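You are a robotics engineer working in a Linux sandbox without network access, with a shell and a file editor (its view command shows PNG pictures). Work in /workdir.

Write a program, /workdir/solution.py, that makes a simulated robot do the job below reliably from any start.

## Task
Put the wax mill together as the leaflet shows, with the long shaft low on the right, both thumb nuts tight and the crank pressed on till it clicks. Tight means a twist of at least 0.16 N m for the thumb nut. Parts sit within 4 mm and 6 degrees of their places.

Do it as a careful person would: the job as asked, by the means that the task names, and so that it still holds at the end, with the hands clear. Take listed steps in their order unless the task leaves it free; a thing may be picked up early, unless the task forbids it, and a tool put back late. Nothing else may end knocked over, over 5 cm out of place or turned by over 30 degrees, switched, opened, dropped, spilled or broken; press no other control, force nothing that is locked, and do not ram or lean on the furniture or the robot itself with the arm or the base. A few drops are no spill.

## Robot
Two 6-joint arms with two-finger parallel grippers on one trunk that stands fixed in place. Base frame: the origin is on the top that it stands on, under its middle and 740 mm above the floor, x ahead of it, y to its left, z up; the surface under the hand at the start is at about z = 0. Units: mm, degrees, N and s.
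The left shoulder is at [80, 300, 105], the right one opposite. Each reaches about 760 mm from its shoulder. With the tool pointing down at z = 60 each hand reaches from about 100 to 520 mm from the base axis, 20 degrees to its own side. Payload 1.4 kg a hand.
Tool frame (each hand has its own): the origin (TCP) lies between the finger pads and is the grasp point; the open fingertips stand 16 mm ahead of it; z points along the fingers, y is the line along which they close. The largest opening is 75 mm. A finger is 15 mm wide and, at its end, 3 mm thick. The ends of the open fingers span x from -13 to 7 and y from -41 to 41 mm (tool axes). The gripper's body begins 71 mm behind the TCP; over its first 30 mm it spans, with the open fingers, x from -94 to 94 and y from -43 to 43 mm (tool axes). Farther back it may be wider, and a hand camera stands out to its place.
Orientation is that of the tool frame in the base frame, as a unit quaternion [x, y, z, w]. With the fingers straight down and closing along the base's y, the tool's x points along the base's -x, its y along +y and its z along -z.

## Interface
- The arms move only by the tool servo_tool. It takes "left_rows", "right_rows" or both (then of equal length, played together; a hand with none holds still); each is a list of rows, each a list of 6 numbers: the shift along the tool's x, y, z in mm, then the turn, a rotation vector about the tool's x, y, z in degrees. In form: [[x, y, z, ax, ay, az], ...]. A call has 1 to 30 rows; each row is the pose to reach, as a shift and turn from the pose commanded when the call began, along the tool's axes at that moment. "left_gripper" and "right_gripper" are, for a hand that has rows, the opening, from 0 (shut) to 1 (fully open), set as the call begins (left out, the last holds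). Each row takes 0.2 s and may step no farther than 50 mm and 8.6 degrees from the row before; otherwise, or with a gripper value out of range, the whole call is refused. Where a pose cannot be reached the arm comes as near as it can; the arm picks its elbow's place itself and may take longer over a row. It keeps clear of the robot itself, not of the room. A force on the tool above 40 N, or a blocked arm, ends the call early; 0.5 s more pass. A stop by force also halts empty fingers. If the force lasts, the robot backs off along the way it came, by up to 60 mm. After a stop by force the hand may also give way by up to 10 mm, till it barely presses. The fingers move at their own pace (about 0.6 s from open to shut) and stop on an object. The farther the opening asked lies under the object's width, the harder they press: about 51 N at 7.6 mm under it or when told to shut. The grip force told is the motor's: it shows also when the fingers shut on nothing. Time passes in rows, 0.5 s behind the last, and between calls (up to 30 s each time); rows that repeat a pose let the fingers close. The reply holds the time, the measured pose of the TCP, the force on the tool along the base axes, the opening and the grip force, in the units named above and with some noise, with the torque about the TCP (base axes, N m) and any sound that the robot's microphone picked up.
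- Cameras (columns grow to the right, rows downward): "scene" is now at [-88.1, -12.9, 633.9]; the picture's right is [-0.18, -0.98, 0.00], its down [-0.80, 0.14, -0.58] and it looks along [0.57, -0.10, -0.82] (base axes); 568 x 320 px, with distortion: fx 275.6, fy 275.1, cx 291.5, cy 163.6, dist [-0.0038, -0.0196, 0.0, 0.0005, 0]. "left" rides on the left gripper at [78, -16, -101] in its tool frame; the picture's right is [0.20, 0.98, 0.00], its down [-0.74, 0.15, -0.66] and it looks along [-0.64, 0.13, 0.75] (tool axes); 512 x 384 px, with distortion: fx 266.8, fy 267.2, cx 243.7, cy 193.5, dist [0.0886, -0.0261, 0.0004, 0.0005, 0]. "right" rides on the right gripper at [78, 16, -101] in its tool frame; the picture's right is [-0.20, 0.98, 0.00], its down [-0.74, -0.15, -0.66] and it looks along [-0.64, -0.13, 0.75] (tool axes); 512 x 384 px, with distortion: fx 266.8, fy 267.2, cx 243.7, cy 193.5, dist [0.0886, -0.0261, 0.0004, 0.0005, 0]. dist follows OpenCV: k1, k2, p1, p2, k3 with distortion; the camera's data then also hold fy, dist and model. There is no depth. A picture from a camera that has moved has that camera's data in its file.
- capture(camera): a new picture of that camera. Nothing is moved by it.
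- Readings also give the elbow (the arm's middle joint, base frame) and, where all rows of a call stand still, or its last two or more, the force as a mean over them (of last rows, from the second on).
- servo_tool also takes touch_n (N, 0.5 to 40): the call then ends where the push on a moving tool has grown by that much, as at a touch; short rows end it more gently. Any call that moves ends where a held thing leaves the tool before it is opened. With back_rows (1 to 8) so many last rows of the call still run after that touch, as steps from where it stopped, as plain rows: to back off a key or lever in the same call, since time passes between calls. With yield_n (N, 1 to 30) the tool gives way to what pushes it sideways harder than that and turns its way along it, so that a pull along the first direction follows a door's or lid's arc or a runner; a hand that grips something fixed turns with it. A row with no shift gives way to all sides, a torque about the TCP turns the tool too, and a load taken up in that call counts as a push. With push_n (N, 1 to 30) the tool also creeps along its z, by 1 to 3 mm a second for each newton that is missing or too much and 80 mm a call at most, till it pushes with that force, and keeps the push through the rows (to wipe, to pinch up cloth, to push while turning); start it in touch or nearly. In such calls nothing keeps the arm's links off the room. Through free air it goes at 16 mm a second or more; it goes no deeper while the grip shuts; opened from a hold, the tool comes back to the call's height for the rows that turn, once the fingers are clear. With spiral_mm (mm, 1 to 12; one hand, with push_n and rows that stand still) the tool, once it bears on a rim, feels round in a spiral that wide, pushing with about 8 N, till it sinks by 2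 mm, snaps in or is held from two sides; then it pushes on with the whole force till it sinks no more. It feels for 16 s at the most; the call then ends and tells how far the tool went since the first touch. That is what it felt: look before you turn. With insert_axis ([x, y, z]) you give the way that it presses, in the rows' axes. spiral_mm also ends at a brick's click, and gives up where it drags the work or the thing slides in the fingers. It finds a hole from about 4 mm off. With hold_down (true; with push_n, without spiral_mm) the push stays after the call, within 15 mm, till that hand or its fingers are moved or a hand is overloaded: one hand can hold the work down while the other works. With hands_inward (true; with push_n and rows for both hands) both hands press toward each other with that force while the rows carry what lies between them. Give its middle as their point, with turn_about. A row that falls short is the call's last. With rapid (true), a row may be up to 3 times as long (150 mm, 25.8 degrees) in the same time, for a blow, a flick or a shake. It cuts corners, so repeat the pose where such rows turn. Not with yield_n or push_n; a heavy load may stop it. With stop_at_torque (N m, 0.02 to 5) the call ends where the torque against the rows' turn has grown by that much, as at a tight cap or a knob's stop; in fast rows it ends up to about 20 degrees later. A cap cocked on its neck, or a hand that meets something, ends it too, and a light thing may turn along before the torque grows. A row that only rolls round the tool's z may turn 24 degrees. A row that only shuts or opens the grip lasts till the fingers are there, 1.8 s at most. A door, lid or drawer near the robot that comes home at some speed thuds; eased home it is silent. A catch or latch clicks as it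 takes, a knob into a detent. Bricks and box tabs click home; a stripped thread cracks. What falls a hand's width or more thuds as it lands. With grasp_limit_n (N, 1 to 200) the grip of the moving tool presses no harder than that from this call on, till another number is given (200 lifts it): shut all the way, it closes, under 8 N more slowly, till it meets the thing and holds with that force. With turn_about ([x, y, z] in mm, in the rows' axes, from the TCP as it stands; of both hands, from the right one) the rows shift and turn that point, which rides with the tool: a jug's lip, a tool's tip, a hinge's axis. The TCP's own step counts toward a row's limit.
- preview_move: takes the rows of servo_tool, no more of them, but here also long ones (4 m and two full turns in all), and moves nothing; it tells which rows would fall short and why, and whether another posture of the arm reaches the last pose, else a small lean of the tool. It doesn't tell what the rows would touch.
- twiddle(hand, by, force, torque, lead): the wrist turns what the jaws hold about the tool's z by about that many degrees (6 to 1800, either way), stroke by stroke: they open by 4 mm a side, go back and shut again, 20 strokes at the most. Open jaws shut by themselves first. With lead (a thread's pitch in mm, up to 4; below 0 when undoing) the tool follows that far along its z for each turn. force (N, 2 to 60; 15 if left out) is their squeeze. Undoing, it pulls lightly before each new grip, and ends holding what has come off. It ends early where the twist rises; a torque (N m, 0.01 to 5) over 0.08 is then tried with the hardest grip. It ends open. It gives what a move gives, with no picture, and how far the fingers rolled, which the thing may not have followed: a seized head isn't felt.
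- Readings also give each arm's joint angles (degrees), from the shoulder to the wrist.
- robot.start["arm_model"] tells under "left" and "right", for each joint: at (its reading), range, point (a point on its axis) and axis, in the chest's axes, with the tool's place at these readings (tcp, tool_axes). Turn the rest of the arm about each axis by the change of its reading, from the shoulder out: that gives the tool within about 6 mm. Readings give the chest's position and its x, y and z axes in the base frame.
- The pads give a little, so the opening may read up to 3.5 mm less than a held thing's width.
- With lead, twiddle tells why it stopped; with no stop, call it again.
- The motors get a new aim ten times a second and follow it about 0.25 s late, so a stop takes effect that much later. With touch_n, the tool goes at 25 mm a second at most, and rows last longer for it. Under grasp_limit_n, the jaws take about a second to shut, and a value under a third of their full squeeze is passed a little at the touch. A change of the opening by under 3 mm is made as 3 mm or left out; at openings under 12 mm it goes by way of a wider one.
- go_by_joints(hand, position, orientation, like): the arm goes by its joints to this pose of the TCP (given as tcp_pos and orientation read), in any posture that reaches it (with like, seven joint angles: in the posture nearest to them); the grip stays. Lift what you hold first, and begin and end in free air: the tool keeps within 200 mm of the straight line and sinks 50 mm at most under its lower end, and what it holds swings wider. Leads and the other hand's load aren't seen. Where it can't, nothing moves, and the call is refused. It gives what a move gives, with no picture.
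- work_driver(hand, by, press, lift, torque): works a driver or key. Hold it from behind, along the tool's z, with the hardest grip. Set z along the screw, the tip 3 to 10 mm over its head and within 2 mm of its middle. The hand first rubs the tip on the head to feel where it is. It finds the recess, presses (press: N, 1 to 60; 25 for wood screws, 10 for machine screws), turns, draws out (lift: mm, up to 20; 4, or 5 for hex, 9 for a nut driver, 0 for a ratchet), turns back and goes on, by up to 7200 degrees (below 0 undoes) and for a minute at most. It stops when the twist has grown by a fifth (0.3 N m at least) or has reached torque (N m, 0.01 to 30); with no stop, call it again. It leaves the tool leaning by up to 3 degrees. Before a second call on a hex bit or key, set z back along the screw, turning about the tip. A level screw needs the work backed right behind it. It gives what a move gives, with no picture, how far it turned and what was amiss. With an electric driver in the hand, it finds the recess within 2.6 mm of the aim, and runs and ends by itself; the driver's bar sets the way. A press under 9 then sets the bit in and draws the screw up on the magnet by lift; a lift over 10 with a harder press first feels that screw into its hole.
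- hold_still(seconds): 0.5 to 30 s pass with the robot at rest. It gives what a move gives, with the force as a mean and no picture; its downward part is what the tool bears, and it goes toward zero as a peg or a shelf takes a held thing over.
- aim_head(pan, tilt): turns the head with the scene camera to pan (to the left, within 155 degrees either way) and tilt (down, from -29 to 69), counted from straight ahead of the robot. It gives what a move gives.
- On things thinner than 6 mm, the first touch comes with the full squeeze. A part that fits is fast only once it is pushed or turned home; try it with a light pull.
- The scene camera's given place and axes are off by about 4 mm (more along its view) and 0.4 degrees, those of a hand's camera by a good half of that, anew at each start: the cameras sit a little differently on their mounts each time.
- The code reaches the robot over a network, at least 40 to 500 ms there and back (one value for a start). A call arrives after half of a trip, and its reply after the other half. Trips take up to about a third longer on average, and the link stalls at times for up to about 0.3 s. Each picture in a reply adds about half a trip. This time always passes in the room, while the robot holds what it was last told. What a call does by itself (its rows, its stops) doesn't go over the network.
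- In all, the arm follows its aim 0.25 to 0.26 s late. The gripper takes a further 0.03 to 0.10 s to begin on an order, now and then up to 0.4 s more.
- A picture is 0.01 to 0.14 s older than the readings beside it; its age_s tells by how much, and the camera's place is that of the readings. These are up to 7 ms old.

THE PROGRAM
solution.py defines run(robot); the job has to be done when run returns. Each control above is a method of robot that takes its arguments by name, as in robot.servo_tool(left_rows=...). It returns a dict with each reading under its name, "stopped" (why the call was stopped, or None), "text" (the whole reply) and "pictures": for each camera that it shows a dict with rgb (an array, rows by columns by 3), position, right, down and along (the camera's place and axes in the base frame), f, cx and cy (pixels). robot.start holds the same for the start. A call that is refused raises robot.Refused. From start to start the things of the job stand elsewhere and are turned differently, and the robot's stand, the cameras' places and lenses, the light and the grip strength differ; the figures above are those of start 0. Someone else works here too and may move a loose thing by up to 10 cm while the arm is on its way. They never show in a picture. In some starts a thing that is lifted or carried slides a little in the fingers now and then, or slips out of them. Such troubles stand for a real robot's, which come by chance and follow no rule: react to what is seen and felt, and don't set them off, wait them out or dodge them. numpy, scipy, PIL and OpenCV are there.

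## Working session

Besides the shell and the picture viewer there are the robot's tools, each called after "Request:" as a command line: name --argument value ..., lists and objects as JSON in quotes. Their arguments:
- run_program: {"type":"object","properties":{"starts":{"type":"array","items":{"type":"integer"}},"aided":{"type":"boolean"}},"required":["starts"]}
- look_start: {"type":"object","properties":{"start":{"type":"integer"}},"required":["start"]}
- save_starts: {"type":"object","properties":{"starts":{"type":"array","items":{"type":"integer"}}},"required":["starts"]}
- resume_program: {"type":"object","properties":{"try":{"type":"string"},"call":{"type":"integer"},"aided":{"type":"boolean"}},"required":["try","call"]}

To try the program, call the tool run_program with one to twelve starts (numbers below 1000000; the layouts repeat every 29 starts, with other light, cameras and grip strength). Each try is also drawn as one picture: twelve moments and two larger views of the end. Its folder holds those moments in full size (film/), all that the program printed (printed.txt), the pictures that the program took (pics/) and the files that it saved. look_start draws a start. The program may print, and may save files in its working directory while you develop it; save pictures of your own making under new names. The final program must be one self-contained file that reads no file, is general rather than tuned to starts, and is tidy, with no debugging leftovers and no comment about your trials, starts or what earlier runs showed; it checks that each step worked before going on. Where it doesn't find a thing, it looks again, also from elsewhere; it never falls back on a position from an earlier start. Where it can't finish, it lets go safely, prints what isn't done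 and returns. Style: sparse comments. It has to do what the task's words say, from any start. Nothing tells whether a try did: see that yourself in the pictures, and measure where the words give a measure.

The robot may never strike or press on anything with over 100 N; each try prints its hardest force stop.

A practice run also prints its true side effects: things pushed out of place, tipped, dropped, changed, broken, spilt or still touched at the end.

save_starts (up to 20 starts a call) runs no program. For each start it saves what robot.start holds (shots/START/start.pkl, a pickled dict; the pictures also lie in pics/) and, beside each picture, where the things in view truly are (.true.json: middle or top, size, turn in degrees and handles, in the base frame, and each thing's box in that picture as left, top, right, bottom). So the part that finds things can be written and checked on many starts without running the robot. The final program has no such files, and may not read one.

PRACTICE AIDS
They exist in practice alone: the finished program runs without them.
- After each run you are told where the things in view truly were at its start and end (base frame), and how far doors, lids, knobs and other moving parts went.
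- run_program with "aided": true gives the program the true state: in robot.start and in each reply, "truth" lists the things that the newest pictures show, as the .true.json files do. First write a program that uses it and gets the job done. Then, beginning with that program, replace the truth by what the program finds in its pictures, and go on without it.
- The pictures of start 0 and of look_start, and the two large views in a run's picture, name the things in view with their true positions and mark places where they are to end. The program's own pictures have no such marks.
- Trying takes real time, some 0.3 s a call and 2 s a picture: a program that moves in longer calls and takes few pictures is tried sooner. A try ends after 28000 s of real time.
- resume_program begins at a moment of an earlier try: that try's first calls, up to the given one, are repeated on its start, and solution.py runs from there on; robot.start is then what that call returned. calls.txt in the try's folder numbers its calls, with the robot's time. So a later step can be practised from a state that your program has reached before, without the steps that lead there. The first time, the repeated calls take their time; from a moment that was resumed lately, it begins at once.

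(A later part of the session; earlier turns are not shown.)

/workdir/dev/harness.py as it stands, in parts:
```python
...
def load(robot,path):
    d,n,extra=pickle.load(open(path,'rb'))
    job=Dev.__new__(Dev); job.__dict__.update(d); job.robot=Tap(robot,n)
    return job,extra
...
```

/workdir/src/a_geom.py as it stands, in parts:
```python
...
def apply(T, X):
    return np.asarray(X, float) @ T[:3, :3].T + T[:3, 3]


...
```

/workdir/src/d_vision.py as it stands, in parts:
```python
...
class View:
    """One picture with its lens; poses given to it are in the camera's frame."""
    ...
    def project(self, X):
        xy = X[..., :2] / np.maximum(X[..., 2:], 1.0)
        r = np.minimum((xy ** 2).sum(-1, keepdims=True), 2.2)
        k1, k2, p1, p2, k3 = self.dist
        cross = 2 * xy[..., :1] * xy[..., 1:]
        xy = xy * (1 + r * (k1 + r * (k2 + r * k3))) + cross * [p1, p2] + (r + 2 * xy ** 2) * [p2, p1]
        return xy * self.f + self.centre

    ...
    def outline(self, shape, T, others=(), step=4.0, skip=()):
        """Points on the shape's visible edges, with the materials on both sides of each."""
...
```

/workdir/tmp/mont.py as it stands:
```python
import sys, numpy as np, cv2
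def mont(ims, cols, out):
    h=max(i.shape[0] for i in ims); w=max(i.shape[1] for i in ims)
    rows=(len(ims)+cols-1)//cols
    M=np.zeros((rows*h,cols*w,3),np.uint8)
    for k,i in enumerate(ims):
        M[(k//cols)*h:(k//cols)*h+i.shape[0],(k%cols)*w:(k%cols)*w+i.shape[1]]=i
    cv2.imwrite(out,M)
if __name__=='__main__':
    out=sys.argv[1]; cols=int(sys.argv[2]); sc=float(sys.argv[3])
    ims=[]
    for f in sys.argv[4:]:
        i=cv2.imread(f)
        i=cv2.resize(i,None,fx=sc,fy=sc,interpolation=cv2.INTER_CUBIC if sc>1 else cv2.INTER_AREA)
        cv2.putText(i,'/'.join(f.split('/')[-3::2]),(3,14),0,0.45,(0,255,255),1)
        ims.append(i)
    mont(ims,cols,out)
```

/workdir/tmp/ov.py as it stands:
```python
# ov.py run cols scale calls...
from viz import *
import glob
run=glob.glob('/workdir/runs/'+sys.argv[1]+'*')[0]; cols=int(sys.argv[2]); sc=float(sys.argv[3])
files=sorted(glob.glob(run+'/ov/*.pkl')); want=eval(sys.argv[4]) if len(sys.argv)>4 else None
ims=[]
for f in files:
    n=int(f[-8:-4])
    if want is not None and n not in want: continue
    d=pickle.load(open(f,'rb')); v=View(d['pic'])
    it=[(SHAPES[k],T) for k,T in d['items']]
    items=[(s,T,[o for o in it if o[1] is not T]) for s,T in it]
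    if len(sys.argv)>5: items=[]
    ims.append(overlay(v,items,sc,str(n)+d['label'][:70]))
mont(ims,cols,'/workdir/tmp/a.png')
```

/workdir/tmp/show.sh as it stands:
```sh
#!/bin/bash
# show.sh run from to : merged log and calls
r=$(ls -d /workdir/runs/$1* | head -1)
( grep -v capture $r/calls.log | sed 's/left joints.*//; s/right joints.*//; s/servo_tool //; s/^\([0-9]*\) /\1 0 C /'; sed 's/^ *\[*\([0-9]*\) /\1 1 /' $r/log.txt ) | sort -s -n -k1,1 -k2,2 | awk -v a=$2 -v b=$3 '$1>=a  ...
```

View /workdir/tmp/a.png

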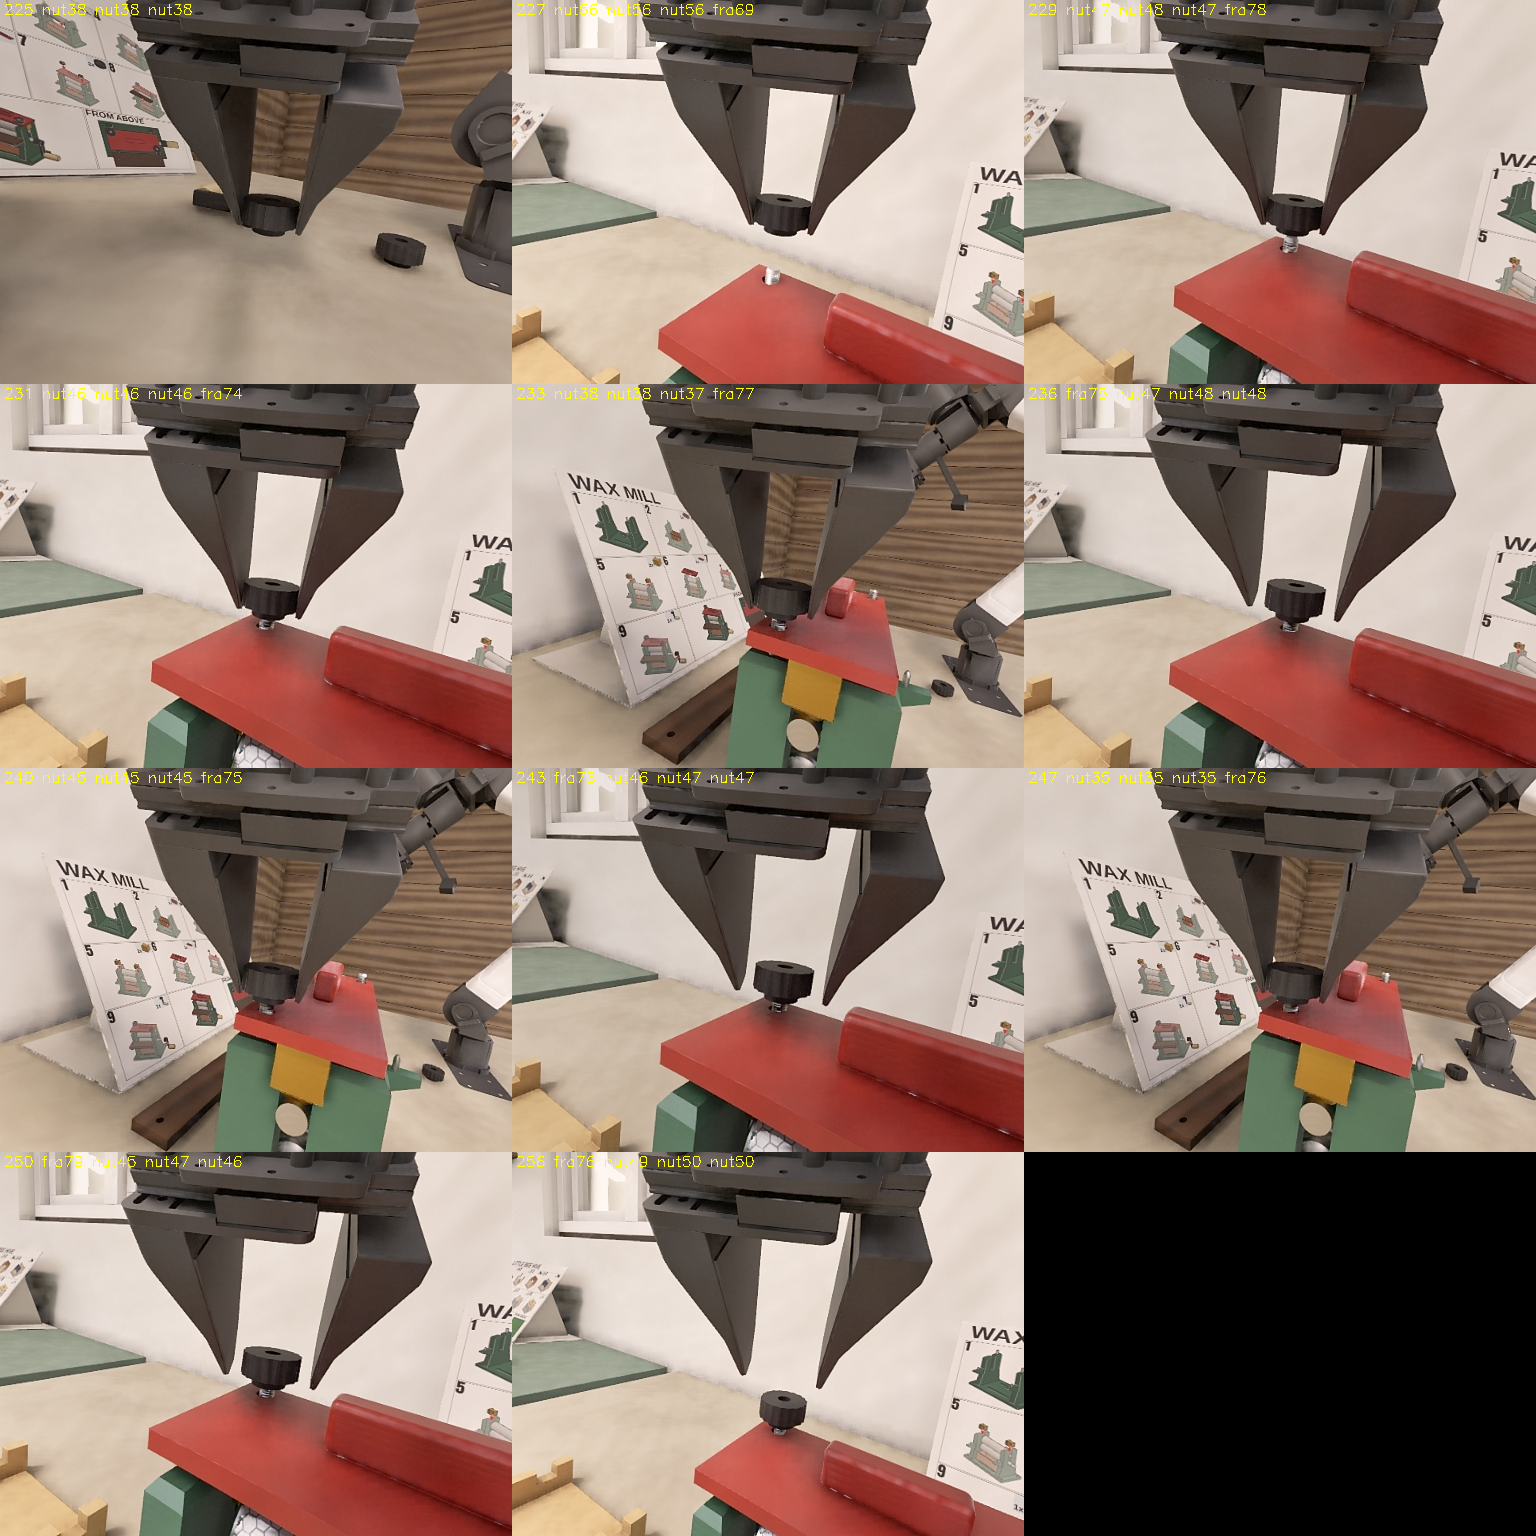

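```bash
cd /workdir; cat dev/par.py dev/dims.py; cat > tmp/z.py <<'E'
# z.py run n:kind[:half] ... zoomed crops round a thing, plain and with overlay
from viz import *
import glob
ims=[]
for a in sys.argv[1:]:
    p=a.split(':'); run,n,kind=p[:3]; h=int(p[3]) if len(p)>3 else 40
    d=pickle.load(open(glob.glob('/workdir/runs/%s/ov/%04d.pkl'%(run,int(n)))[0],'rb')); v=View(d['pic'])
    T=[T for k,T in d['items']+d['others'] if k==kind and T[2,3]>0]
    T=min(T,key=lambda T:norm(T[:3,3])); s=SHAPES[kind]
    c=v.project(apply(T,(s.low+s.high)/2)); sc=360/(2*h)
    M=np.float32([[-sc,0,sc*(c[0]+h)],[0,-sc,sc*(c[1]+h)]])
    im=cv2.warpAffine((255*(v.rgb[:,:,::-1]/255)**.55).astype(np.uint8),M,(360,360),flags=cv2.INTER_CUBIC)
    im2=im.copy(); e=v.outline(s,T,[],1.5)
    for u in e['uv']: cv2.circle(im2,tuple(np.int32(np.round(M@[*u,1]))),1,(255,0,255),-1)
    ims+=[im,im2]
mont(ims,4,'/workdir/tmp/a.png')
E
./py tmp/z.py 012_start11:227:nut 012_start11:236:nut 012_start11:256:nut 012_start11:221:nut 012_start0:242:nut 012_start0:248:nut
```

```text
import sys; sys.path.insert(0,'/workdir/src')
from b_shape import *
def frame(p):
    g=type('P',(),p); P=[]
    P.append(('green',np.vstack([box((-g.bx,g.bx),(-g.by,g.by),(0,g.bz-1.5)),box((-g.bx+1.5,g.bx-1.5),(-g.by+1.5,g.by-1.5),(g.bz,))])))
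    side=[prism([(-g.cx0,g.bz),(g.cx0,g.bz),(g.cx1,g.sz),(-g.cx1,g.sz)],(g.yi,g.yo),1)]
    prong=np.vstack([box((g.sx,g.cx1),(g.yi,g.yo),(g.sz,g.tz-g.chz)),box((g.sx+g.chx,g.cx1-g.chx2),(g.yi+g.chy,g.yo-g.chy),(g.tz,))])
    side+=[prong,mirrored(prong,0),prism([(-g.cx1,g.kz),(-g.kx,g.kz2),(-g.kx,g.kz3),(-g.cx1,g.kz4)],(g.kyi,g.kyo),1)]
    P+=[('green',V) for V in side]+[('green',mirrored(V,1)) for V in side]
    for s in(1,-1):
        P.append(('green',prism([(s*g.rx0,g.bz),(s*g.rx1,g.bz),(s*g.rx1,g.rz),(s*(g.rx0+1.5),g.rz)],(-g.ry,g.ry),1)))
        P.append(('steel',lathe([(g.ur,g.tz),(g.ur,g.uz)],2,(s*g.ux,s*g.uy,0))))
        P.append(('steel',lathe([(g.pr,g.kz2),(g.pr,g.pz-6),(1.2,g.pz)],2,(-g.px,s*g.py,0))))
    return P,[]
FRAME=dict(bx=65,by=98,bz=12,cx0=52,cx1=38,sz=92,yi=62,yo=82,sx=8,tz=168,chz=3,chx=3,chx2=3,chy=3,kz=106,kx=92,kz2=104,kz3=98,kz4=80,kyi=63,kyo=81,rx0=30,rx1=35,rz=17,ry=35,ur=4,uz=190,ux=24,uy=72,pr=3.2,pz=118,px=70,py=72)
def finger(p):
    g=type('P',(),p)
    P=[np.array([(g.x0,0,g.zt),(g.x0,g.tt,g.zt),(g.xt,0,g.zt),(g.xt,g.tt,g.zt),(g.x0,g.k*(g.zt-g.zk),g.zk),(g.x0,g.tk,g.zk),(g.xk,g.k*(g.zt-g.zk),g.zk),(g.xk,g.tk,g.zk)]),
       np.array([(g.x0,g.k*(g.zt-g.zk),g.zk),(g.x0,g.tk,g.zk),(g.xk,g.k*(g.zt-g.zk),g.zk),(g.xk,g.tk,g.zk),(g.x0,g.k*(g.zt-g.zb),g.zb),(g.x0,g.tb,g.zb),(g.xb,g.k*(g.zt-g.zb),g.zb),(g.xb,g.tb,g.zb)])]
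    return [('finger',V) for V in P],[]
FINGER=dict(x0=7,zt=15,tt=2.2,xt=-3.5,zk=-13,tk=6.6,xk=-29,k=0.05,zb=-49,tb=23,xb=-62)
def G(p): return type('P',(),p)
def ring(r,axis,at,n=16): return lathe([(r,0)],axis,at,n)
def trough(p):
    g=G(p); a=box((g.x-g.t,g.x),(-g.y,g.y),(0,g.h)); b=box((-g.x+g.t,g.x-g.t),(g.y-g.t,g.y),(0,g.h))
    return [('copper',V) for V in(a,mirrored(a,0),b,mirrored(b,1),box((-g.x+g.t,g.x-g.t),(-g.y+g.t,g.y-g.t),(0,g.b)))],[]
TROUGH=dict(x=29,y=58,h=46,t=2.5,b=3)
def bridge(p):
    g=G(p)
    return [('red',box((-g.x,g.x),(-g.y,g.y),(0,g.h))),('red',np.vstack([box((-g.hx,g.hx),(-g.hy,g.hy),(g.h,g.hz-g.c)),box((-g.hx+g.c,g.hx-g.c),(-g.hy+g.c,g.hy-g.c),(g.hz,))]))],[('red',ring(g.r,2,(s*g.ux,s*g.uy,g.h)),EZ) for s in(1,-1)]
BRIDGE=dict(x=35,y=86,h=8,hx=7,hy=28,hz=28,c=2,r=4.7,ux=24,uy=72)
def board(p):
    g=G(p)
    return [('brown',box((-g.x,g.x),(-g.y,g.y),(0,g.h)))],[('brown',ring(g.r,2,(g.ux,s*g.uy,g.h)),EZ) for s in(1,-1)]
BOARD=dict(x=24,y=84,h=12,r=4,ux=0,uy=72)
def block(p):
    g=G(p); f=box((-g.x,g.x),(g.yi,g.y),(g.fz,g.fh))
    return [('brass',f),('brass',mirrored(f,1)),('brass',np.vstack([box((-g.cx,g.cx),(-g.yi,g.yi),(g.cz,g.h)),box((-g.bx,g.bx),(-g.yi,g.yi),(0,))]))],[]
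BLOCK=dict(x=13,y=13.5,yi=10.5,fz=5,fh=30,h=30,cx=8,cz=3,bx=6)
def crank(p):
    g=G(p)
    return [('iron',lathe([(g.r,0),(g.r,g.l)],1)),('iron',box((10,g.ax),(0,g.at),(-g.aw,g.aw))),('wood',lathe([(g.r0,g.h0),(g.hr,g.h1),(g.hr,g.h2),(g.r3,g.h3)],1,(g.d,0,0)))],[('iron',ring(g.sr,1,(0,g.l,0)),EY)]
CRANK=dict(r=13,l=26,ax=65,at=6,aw=7,r0=9,h0=0,hr=13,h1=-6,h2=-42,r3=9,h3=-48,d=58,sr=8.5)
def rollers(p):
    g=G(p); P=[]
    for x in(-45,45):
        P.append(('steel',lathe([(g.r-g.c,-g.l),(g.r,-g.l+g.c),(g.r,g.l-g.c),(g.r-g.c,g.l)],1,(x,0,30))))
        P.append(('steel',lathe([(g.sr,g.l),(g.sr,g.e)],1,(x,0,30))))
        P.append(('steel',lathe([(g.sr,-g.l),(g.sr,-g.e if x>0 else -g.e2)],1,(x,0,30))))
    P.append(('steel',lathe([(g.tr,-g.e2),(g.tr,-g.e3),(g.tr2,-g.e4)],1,(-45,0,30))))
    P.append(('wood',box((-g.bx,g.bx),(-g.by,g.by),(0,g.bz))))
    for s in(1,-1):
        y=(s*g.wi,s*g.wo)
        P+=[('wood',box((-g.wx,g.wx),y,(g.bz,22))),('wood',box((-45+g.n,45-g.n),y,(22,g.wz))),('wood',box((45+g.n,g.wx),y,(22,g.wz))),('wood',box((-45-g.n,-g.wx),y,(22,g.wz)))]
    return P,[]
ROLLERS=dict(r=22,c=1,l=57,sr=8,e=81,e2=92,tr=6.5,e3=106,tr2=4,e4=110,bx=72,by=80,bz=4,wi=64,wo=76,wx=68,n=9,wz=34)
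def nut(p):
    g=G(p)
    return [('iron',lathe([(g.r,g.z0),(g.r,g.h)],2)),('iron',lathe([(g.br,0),(g.br,g.z0)],2))],[('iron',ring(g.hr,2,(0,0,g.h)),EZ)]
NUT=dict(r=15,z0=5,h=17,br=8,hr=4)
import sys; sys.path.insert(0,'/workdir/src'); sys.path.insert(0,'/workdir/dev'); sys.path.insert(0,'/workdir/tmp')
from d_vision import *
from mont import mont
import pickle
np.set_printoptions(linewidth=200,suppress=True,precision=2)
def toolp(last,h): return pose(last[h+'_tcp_pos'],Rotation.from_quat(last[h+'_orientation']).as_matrix())
def occl(e,v):
    if e['cam']=='scene': return []
    C=inv(v.pose)@toolp(e['last'],e['cam']); return [(s,C@T) for s,T in fingers(e['last'][e['cam']+'_opening'])]
def peaks(S,reach,pred,sig):
    s=np.arange(-2*reach,2*reach+1)/2
    pk=np.zeros_like(S,bool); pk[:,1:-1]=(S[:,1:-1]>=S[:,:-2])&(S[:,1:-1]>S[:,2:])
    sc=np.where(pk,np.minimum(S,15)*np.exp(-.5*((s-pred[:,None])/sig)**2/2),0)
    k=np.clip(sc.argmax(1),1,len(s)-2); i=np.arange(len(S)); a,b,c=S[i,k-1],S[i,k],S[i,k+1]
    off=s[k]+np.clip(.25*(a-c)/np.minimum(a-2*b+c,-1e-6),-.25,.25)
    return off,np.where(sc.max(1)>0,b**2/(b**2+25),0)
def align(v,shape,T,oc,reach=24):
    e=v.outline(shape,T,oc)
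    if e is None: return T
    S=np.minimum(v.strength(e,int(reach*1.5)),15); S=ndimage.maximum_filter1d(S,5,axis=1); best=(-1,)
    c=e['uv'].mean(0); arm=((e['uv']-c)[:,::-1]*[-1,1]*e['n']).sum(1); rad=((e['uv']-c)*e['n']).sum(1)
    g=np.array(list(itertools.product(np.arange(-reach,reach+1,1.5),np.arange(-reach,reach+1,1.5),np.radians([-3,-1.5,0,1.5,3]),[-.03,0,.03])))
    k=np.clip(np.round((g@np.c_[e['n'],arm,rad].T+int(reach*1.5))*2).astype(int),0,S.shape[1]-1)
    sc=S[np.arange(len(S)),k].mean(1); du=g[sc.argmax()]
    J=v.slopes(e,T); d=np.linalg.solve(J.T@J+np.diag([.1,.1,.1,1,1,1]),J.T@(np.c_[e['n'],arm,rad]@du))
    return T@twist(d)
def bundle(make,p,views,fixed=(),sched=((6,3),(5,2),(4,1.5),(3,1),(3,.7),(2,.5),(2,.5)),psig=2.,tsig=(20,20,20,6,6,6),free=True):
    p0=dict(p); names=[k for k in p if k not in fixed] if free else []; m=len(names)
    for reach,sig in sched:
        shape=Shape(*make(p)); dV=[]
        for k in names:
            P,R=make({**p,k:p[k]+.01}); dV.append((np.vstack([x[1] for x in P]+[x[1] for x in R])-shape.corners)*100)
        n=m+6*len(views); rows=[]
        for a,w in enumerate(views):
            v=w['v']; e=v.outline(shape,w['T'],w['oc'],3); w['e']=e
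            if e is None: continue
            Jp=v.slopes(e,w['T']); J=np.zeros((len(Jp),n)); J[:,m+6*a:m+6*a+6]=Jp
            i,j=shape.edges[e['edge'],:2].T
            for b in range(m): J[:,b]=((dV[b][i]*(1-e['t'])+dV[b][j]*e['t'])*Jp[:,:3]).sum(1)
            rows.append((J,v.strength(e,reach),e['weight']))
        J=np.vstack([r[0] for r in rows]); S=np.vstack([r[1] for r in rows]); W=np.concatenate([r[2] for r in rows]); d=np.zeros(n)
        pri=np.r_[np.full(m,1/psig**2),np.tile(1/np.square(tsig),len(views))]*4
        x0=np.r_[[p0[k]-p[k] for k in names],np.zeros(n-m)]
        for it in range(5):
            off,q=peaks(S,reach,J@d,sig); r=off-J@d; w_=W*q/(1+(r/sig)**2)**2/max(sig,.5)**2
            H=(J.T*w_)@J+np.diag(pri); d=np.linalg.solve(H,(J.T*w_)@off+pri*x0)
        for b,k in enumerate(names): p[k]+=d[b]
        for a,w in enumerate(views): w['T']=w['T']@twist(d[m+6*a:m+6*a+6])
    sd=np.sqrt(np.diag(inv(H)))*2
    print('inliers %.2f  mad %.2f'%((q*(np.abs(r)<1)).sum()/q.sum(),np.median(np.abs(r[q>.5]))),' '.join('%s=%.1f(%.1f)'%(k,p[k],sd[b]) for b,k in enumerate(names)))
    return Shape(*make(p))
def draw(v,es,sc=2,crop=None,flip=True):
    im=(255*(v.rgb[:,:,::-1]/255)**.7).astype(np.uint8); im=cv2.resize(im,None,fx=sc,fy=sc,interpolation=cv2.INTER_CUBIC)
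    for e,col in zip(es,[(255,0,255),(255,255,0),(0,255,255),(255,0,0)]*3):
        if e is None: continue
        for u in e['uv']:
            x,y=np.round((u+.5)*sc-.5).astype(int); im[y,x]=col
            if sc>1.5: im[y:y+2,x:x+1]=col
    if crop is not None:
        c=np.clip(es[0]['uv'].mean(0)-np.array(crop)/2,0,v.size-crop) if es[0] is not None else np.zeros(2); x,y=(c*sc).astype(int); im=im[y:y+int(crop[1]*sc),x:x+int(crop[0]*sc)]
    return im[::-1,::-1].copy() if flip else im
```

View /workdir/tmp/a.png

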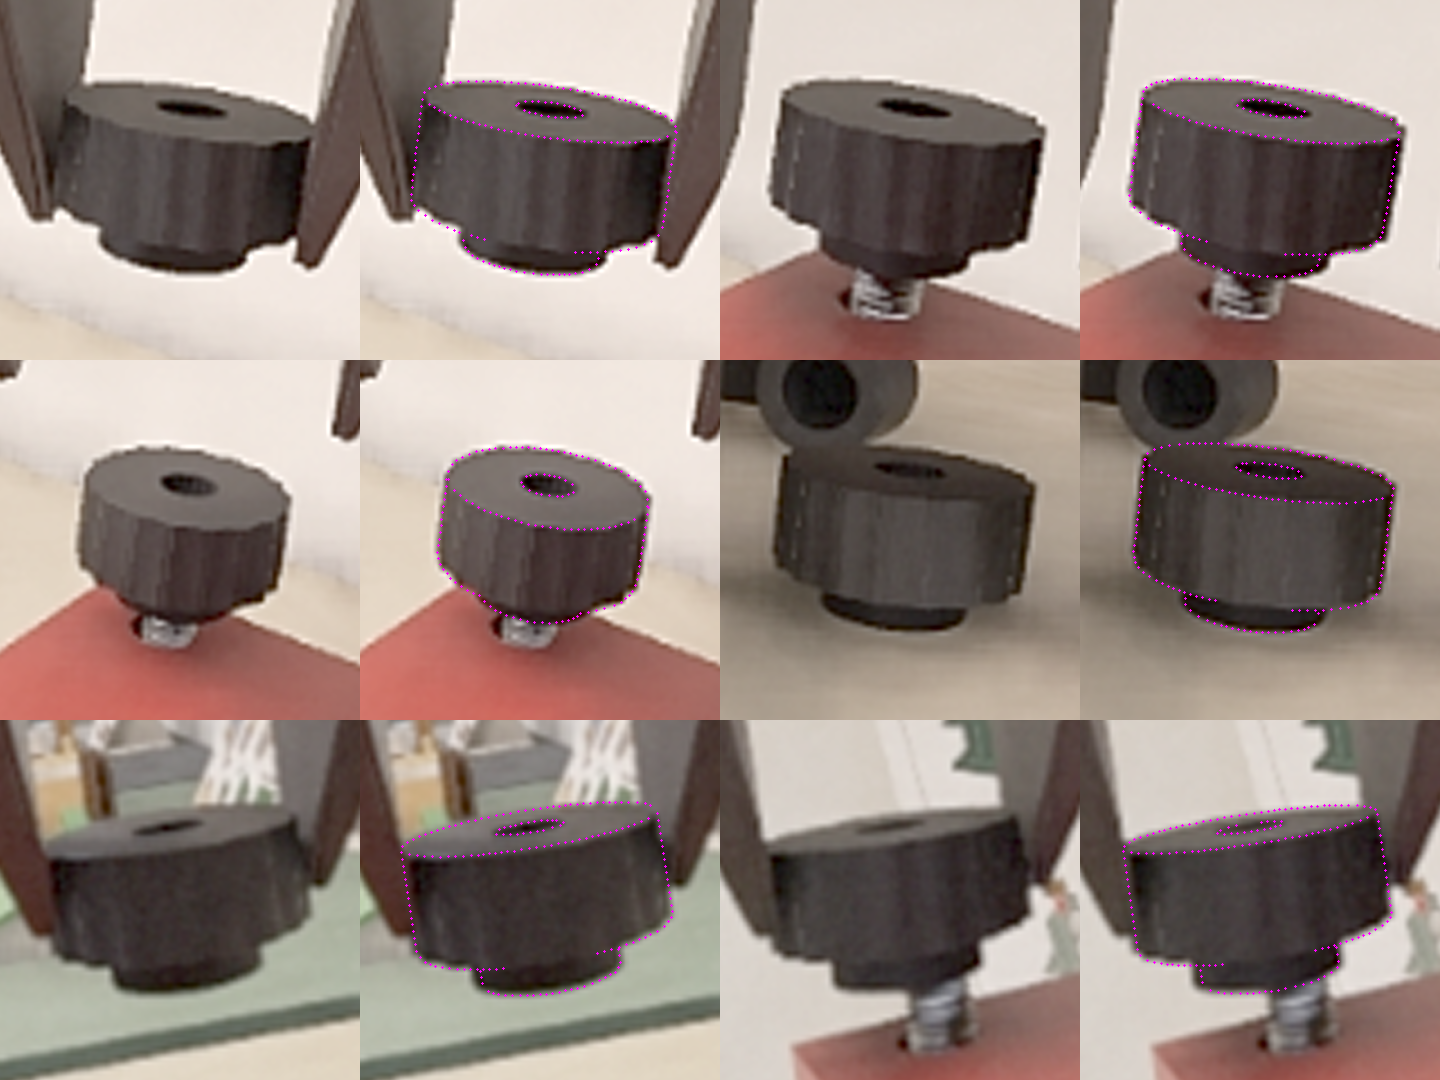

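```bash
cd /workdir; tmp/show.sh 012_start11 135 190 "C \|add" | grep -v " frame sh" | cut -c1-150; cat shots/*/pics/*scene.true.json 2>/dev/null | head -c 1500
```

```text
136  l block sh0.79 len297 d[-1.5 0.4 0.8 0.1 -0. -0. ] sd[0.5 0.2 0.3 0.2 0.2 0.6]
140  l block sh0.78 len364 d[ 0.7 -0.1 0.6 -0.7 -0.2 -0.7] sd[0.6 0.3 0.3 0.5 0.6 0.8]
140  272s] held block at [-163.1 -139.6 25.8] miss [ 0.7 0. 89.8] TRUE [-163. -137. 42.] yaw 0.0 err [ 1.7 -4.2 0.2]
140  272s] plan block left w 27 pad [-0. -0.1 23.4] pitch 30 final
142  l block sh0.80 len383 d[ 0.2 0.1 -0.2 -0.1 0. -0.1] sd[0.5 0.2 0.3 0.4 0.5 0.6]
142  277s] held block at [ -1.9 68.4 190.2] miss [-0.9 0.3 -1.1] TRUE [ -4. 69. 208.] yaw 89.0 err [ 2.8 0.3 -3. ]
144  l block sh0.80 len380 d[-0. 0. -0. -0. 0. -0.1] sd[0.5 0.2 0.2 0.3 0.5 0.5]
144  279s] held block at [ 0.2 71.9 188.8] miss [ 0.2 -0.2 0.2] TRUE [ -2. 72. 206.] yaw 91.0 err [ 2.8 0.6 -2.5]
146  l block sh0.81 len386 d[-0.1 -0. 0. -0. 0.1 -0. ] sd[0.4 0.2 0.2 0.3 0.5 0.5]
146  282s] held block at [ -0.4 71. 166.7] miss [-0.2 0.1 0. ] TRUE [ -2. 71. 184.] yaw 91.0 err [ 2.1 0.7 -2.5]
146  282s] CHECKPOINT block1
148  l block sh0.78 len227 d[ 0.1 0. -0. 0. -0.1 -0.1] sd[0.5 0.2 0.2 0.3 0.4 0.5]
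148  285s] held block at [ 2.2 70.6 141.9] miss [-0.4 -0.6 -0. ] TRUE [ 0. 71. 160.] yaw 91.0 err [ 2.3 0.2 -3.4]
152  l block sh0.75 len241 d[-1.1 0.1 -3.4 -0.1 -0.8 -0. ] sd[0.7 0.3 0.5 0.6 0.6 0.6]
152  290s] check block True [ 1.3 -0. -1. -0.4 -1.5 0. ] TRUE [ 0. 71. 157.] yaw 90.0 err [ 1.2 0.5 -3.2]
152  290s] miss block [ 1.3 -0. -1. -0.4 -1.5 0. ]
152  290s] CHECKPOINT 4
152  290s] STEP ('block', -1)
152  290s] plan block right w 27 pad [ 0. 0. 24.] pitch 20 hop [130. -35.]
155  r block sh0.76 len363 d[ 0.5 1.2 -4. 0.2 -0.2 9.5] sd[0.7 0.3 0.7 0.3 0.4 0.6]
157  r block sh0.76 len390 d[-0.3 0.3 -0.5 0.1 -0.1 0.2] sd[0.5 0.2 0.4 0.3 0.3 0.6]
161  r block sh0.76 len391 d[-1. -0.4 0.8 -0.3 0.1 -0.2] sd[0.5 0.3 0.4 0.5 0.5 0.6]
161  304s] held block at [ -17.1 -385.1 27.5] miss [-0.2 -0. -0.8] TRUE [ -16. -384. 44.] yaw 89.0 err [ 2.9 -1. -0.2]
161  304s] plan block right w 27 pad [ 0.5 0.2 22.7] pitch 20 hop [130. -35.]
163  r block sh0.73 len380 d[ 0.2 -0.1 -0.4 0.1 0.4 0. ] sd[0.4 0.2 0.3 0.4 0.5 0.5]
163  309s] held block at [-160.5 -137.9 24.4] miss [-1.6 0.2 89.1] TRUE [-160. -141. 43.] yaw 179.0 err [ 0.8 2.1 -2.1]
168  317s] plan block left w 27 pad [ 0. 0. 24.] pitch 40 final
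171  l block sh0.84 len277 d[-5. -1.1 -0. 0. -0. 1. ] sd[0.7 0.2 0.3 0.2 0.2 0.9]
173  l block sh0.79 len333 d[-0.9 0.4 1.5 0.1 -0. -0.2] sd[0.5 0.2 0.2 0.2 0.3 0.9]
177  l block sh0.77 len287 d[ 0.7 -0. 0.9 -0.1 0.2 -0.2] sd[0.6 0.3 0.2 0.5 0.6 0.8]
177  335s] held block at [-163.2 -138.8 28.1] miss [ 1. 0.5 -89.5] TRUE [-163. -138. 44.] yaw -180.0 err [ 1.3 -2.4 0.8]
177  335s] plan block left w 27 pad [-0.4 -0. 23.1] pitch 40 final
179  l block sh0.60 len274 d[ 0.2 -0.1 -0.1 -0.2 -0.3 -0.2] sd[0.5 0.3 0.2 0.4 0.5 0.8]
179  342s] held block at [ -3.1 -69.8 187.2] miss [-1. 0.1 -0.5] TRUE [ -4. -69. 204.] yaw -90.0 err [ 3.1 0.1 -1.6]
181  l block sh0.62 len279 d[ 0. -0. -0. -0.1 0. -0.1] sd[0.5 0.2 0.2 0.4 0.5 0.7]
181  344s] held block at [ 0.6 -73.1 187.5] miss [-0.1 -0.1 -0.3] TRUE [ -1. -73. 205.] yaw -90.0 err [ 3.8 0.6 -2.2]
183  l block sh0.66 len298 d[ 0.4 -0. -0. 0.1 0. -0.2] sd[0.5 0.2 0.2 0.3 0.5 0.7]
183  346s] held block at [ 0.2 -70.9 166.5] miss [ 0.2 0. -0.3] TRUE [ -2. -71. 183.] yaw -90.0 err [ 4.2 0.7 -1.3]
183  346s] CHECKPOINT block-1
185  l block sh0.82 len140 d[ 1.1 0.2 -2.8 -0.1 -1.9 0.4] sd[0.8 0.3 0.2 0.5 0.6 1.1]
185  349s] held block at [ 2.9 -71.3 143.3] miss [-0.1 -2.8 -0.4] TRUE [ 0. -71. 161.] yaw -90.0 err [ 4. 0.3 -2.5]
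189  l block sh0.76 len196 d[-0.8 -0.3 -4.7 -0.2 0.1 -0.1] sd[0.7 0.3 0.4 0.6 0.6 0.6]
189  354s] check block True [ 2.4 -0.6 -0.8 -0.3 -2.8 -0.5] TRUE [ 0. -71. 157.] yaw -90.0 err [ 3.4 0.1 -2.6]
189  354s] miss block [ 2.4 -0.6 -0.8 -0.3 -2.8 -0.5]
189  354s] miss block [ 1.2 141.9 -0.9 -0.4 -1.5 0. ]
189  354s] CHECKPOINT 5
189  354s] STEP ('bridge', 1)
189  354s] plan bridge right w 13.6 pad [ 0. 0. 20.] pitch 40 final
{"time_s": 0.0, "things": [{"name": "copper trough", "centre": [485.0, 151.0, 23.0], "size": [116.0, 58.0, 46.0], "yaw": 81.0, "tilt": 0, "foot_top_z": [0.0, 46.0], "box": [175, 122, 223, 149]}, {"name": "long shaft roller", "centre": [268.0, 225.0, 30.0], "size": [44.0, 44.0, 191.0], "yaw": 90.0, "tilt": 90, "foot_top_z": [8.0, 52.0], "box": [124, 193, 208, 218]}, {"name": "short shaft roller", "centre": [358.0, 240.0, 30.0], "size": [44.0, 44.0, 162.0], "yaw": -90.0, "tilt": 90, "foot_top_z": [8.0, 52.0], "box": [130, 163, 196, 186]}, {"name": "bearing block", "centre": [258.0, -195.0, 15.0], "size": [27.0, 26.0, 30.0], "yaw": -16.0, "tilt": 0, "foot_top_z": [0.0, 30.0], "box": [330, 177, 342, 192]}, {"name": "bearing block", "centre": [189.0, 30.0, 15.0], "size": [27.0, 26.0, 30.0], "yaw": 56.0, "tilt": 0, "foot_top_z": [0.0, 30.0], "box": [243, 215, 259, 232]}, {"name": "bridge plate", "centre": [447.0, -315.0, 14.0], "size": [172.0, 70.0, 28.0], "yaw": 89.0, "tilt": 0, "foot_top_z": [0.0, 28.0], "box": [327, 117, 388, 142]}, {"name": "feed board", "centre": [451.0, -98.0, 6.0], "size": [168.0, 48.0, 12.0], "yaw": -106.0, "tilt": 0, "foot_top_z": [0.0, 12.0], "box": [257, 127, 315, 147]}, {"name": "thumb nut", "centre": [344.0, -466.0, 9.0], "size": [30.0, 30.0, 17.0], "yaw": -66.0, "tilt": 0, "foot_top_z": [0.0, 17.0], "box": [412, 142, 418, 152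]}, {"name": "mill crank", "centre": [311.0, -293.0, 13.0], "size": [84.0, 26.0, 74.0], "yaw": -27.0, "tilt": 90, "foot_top_z": 
```

```bash
cd /workdir; ./py tmp/ov.py 012_start11 3 1.2 "[146,148,152,183,189,216]" x
```

```text
(no output)
```

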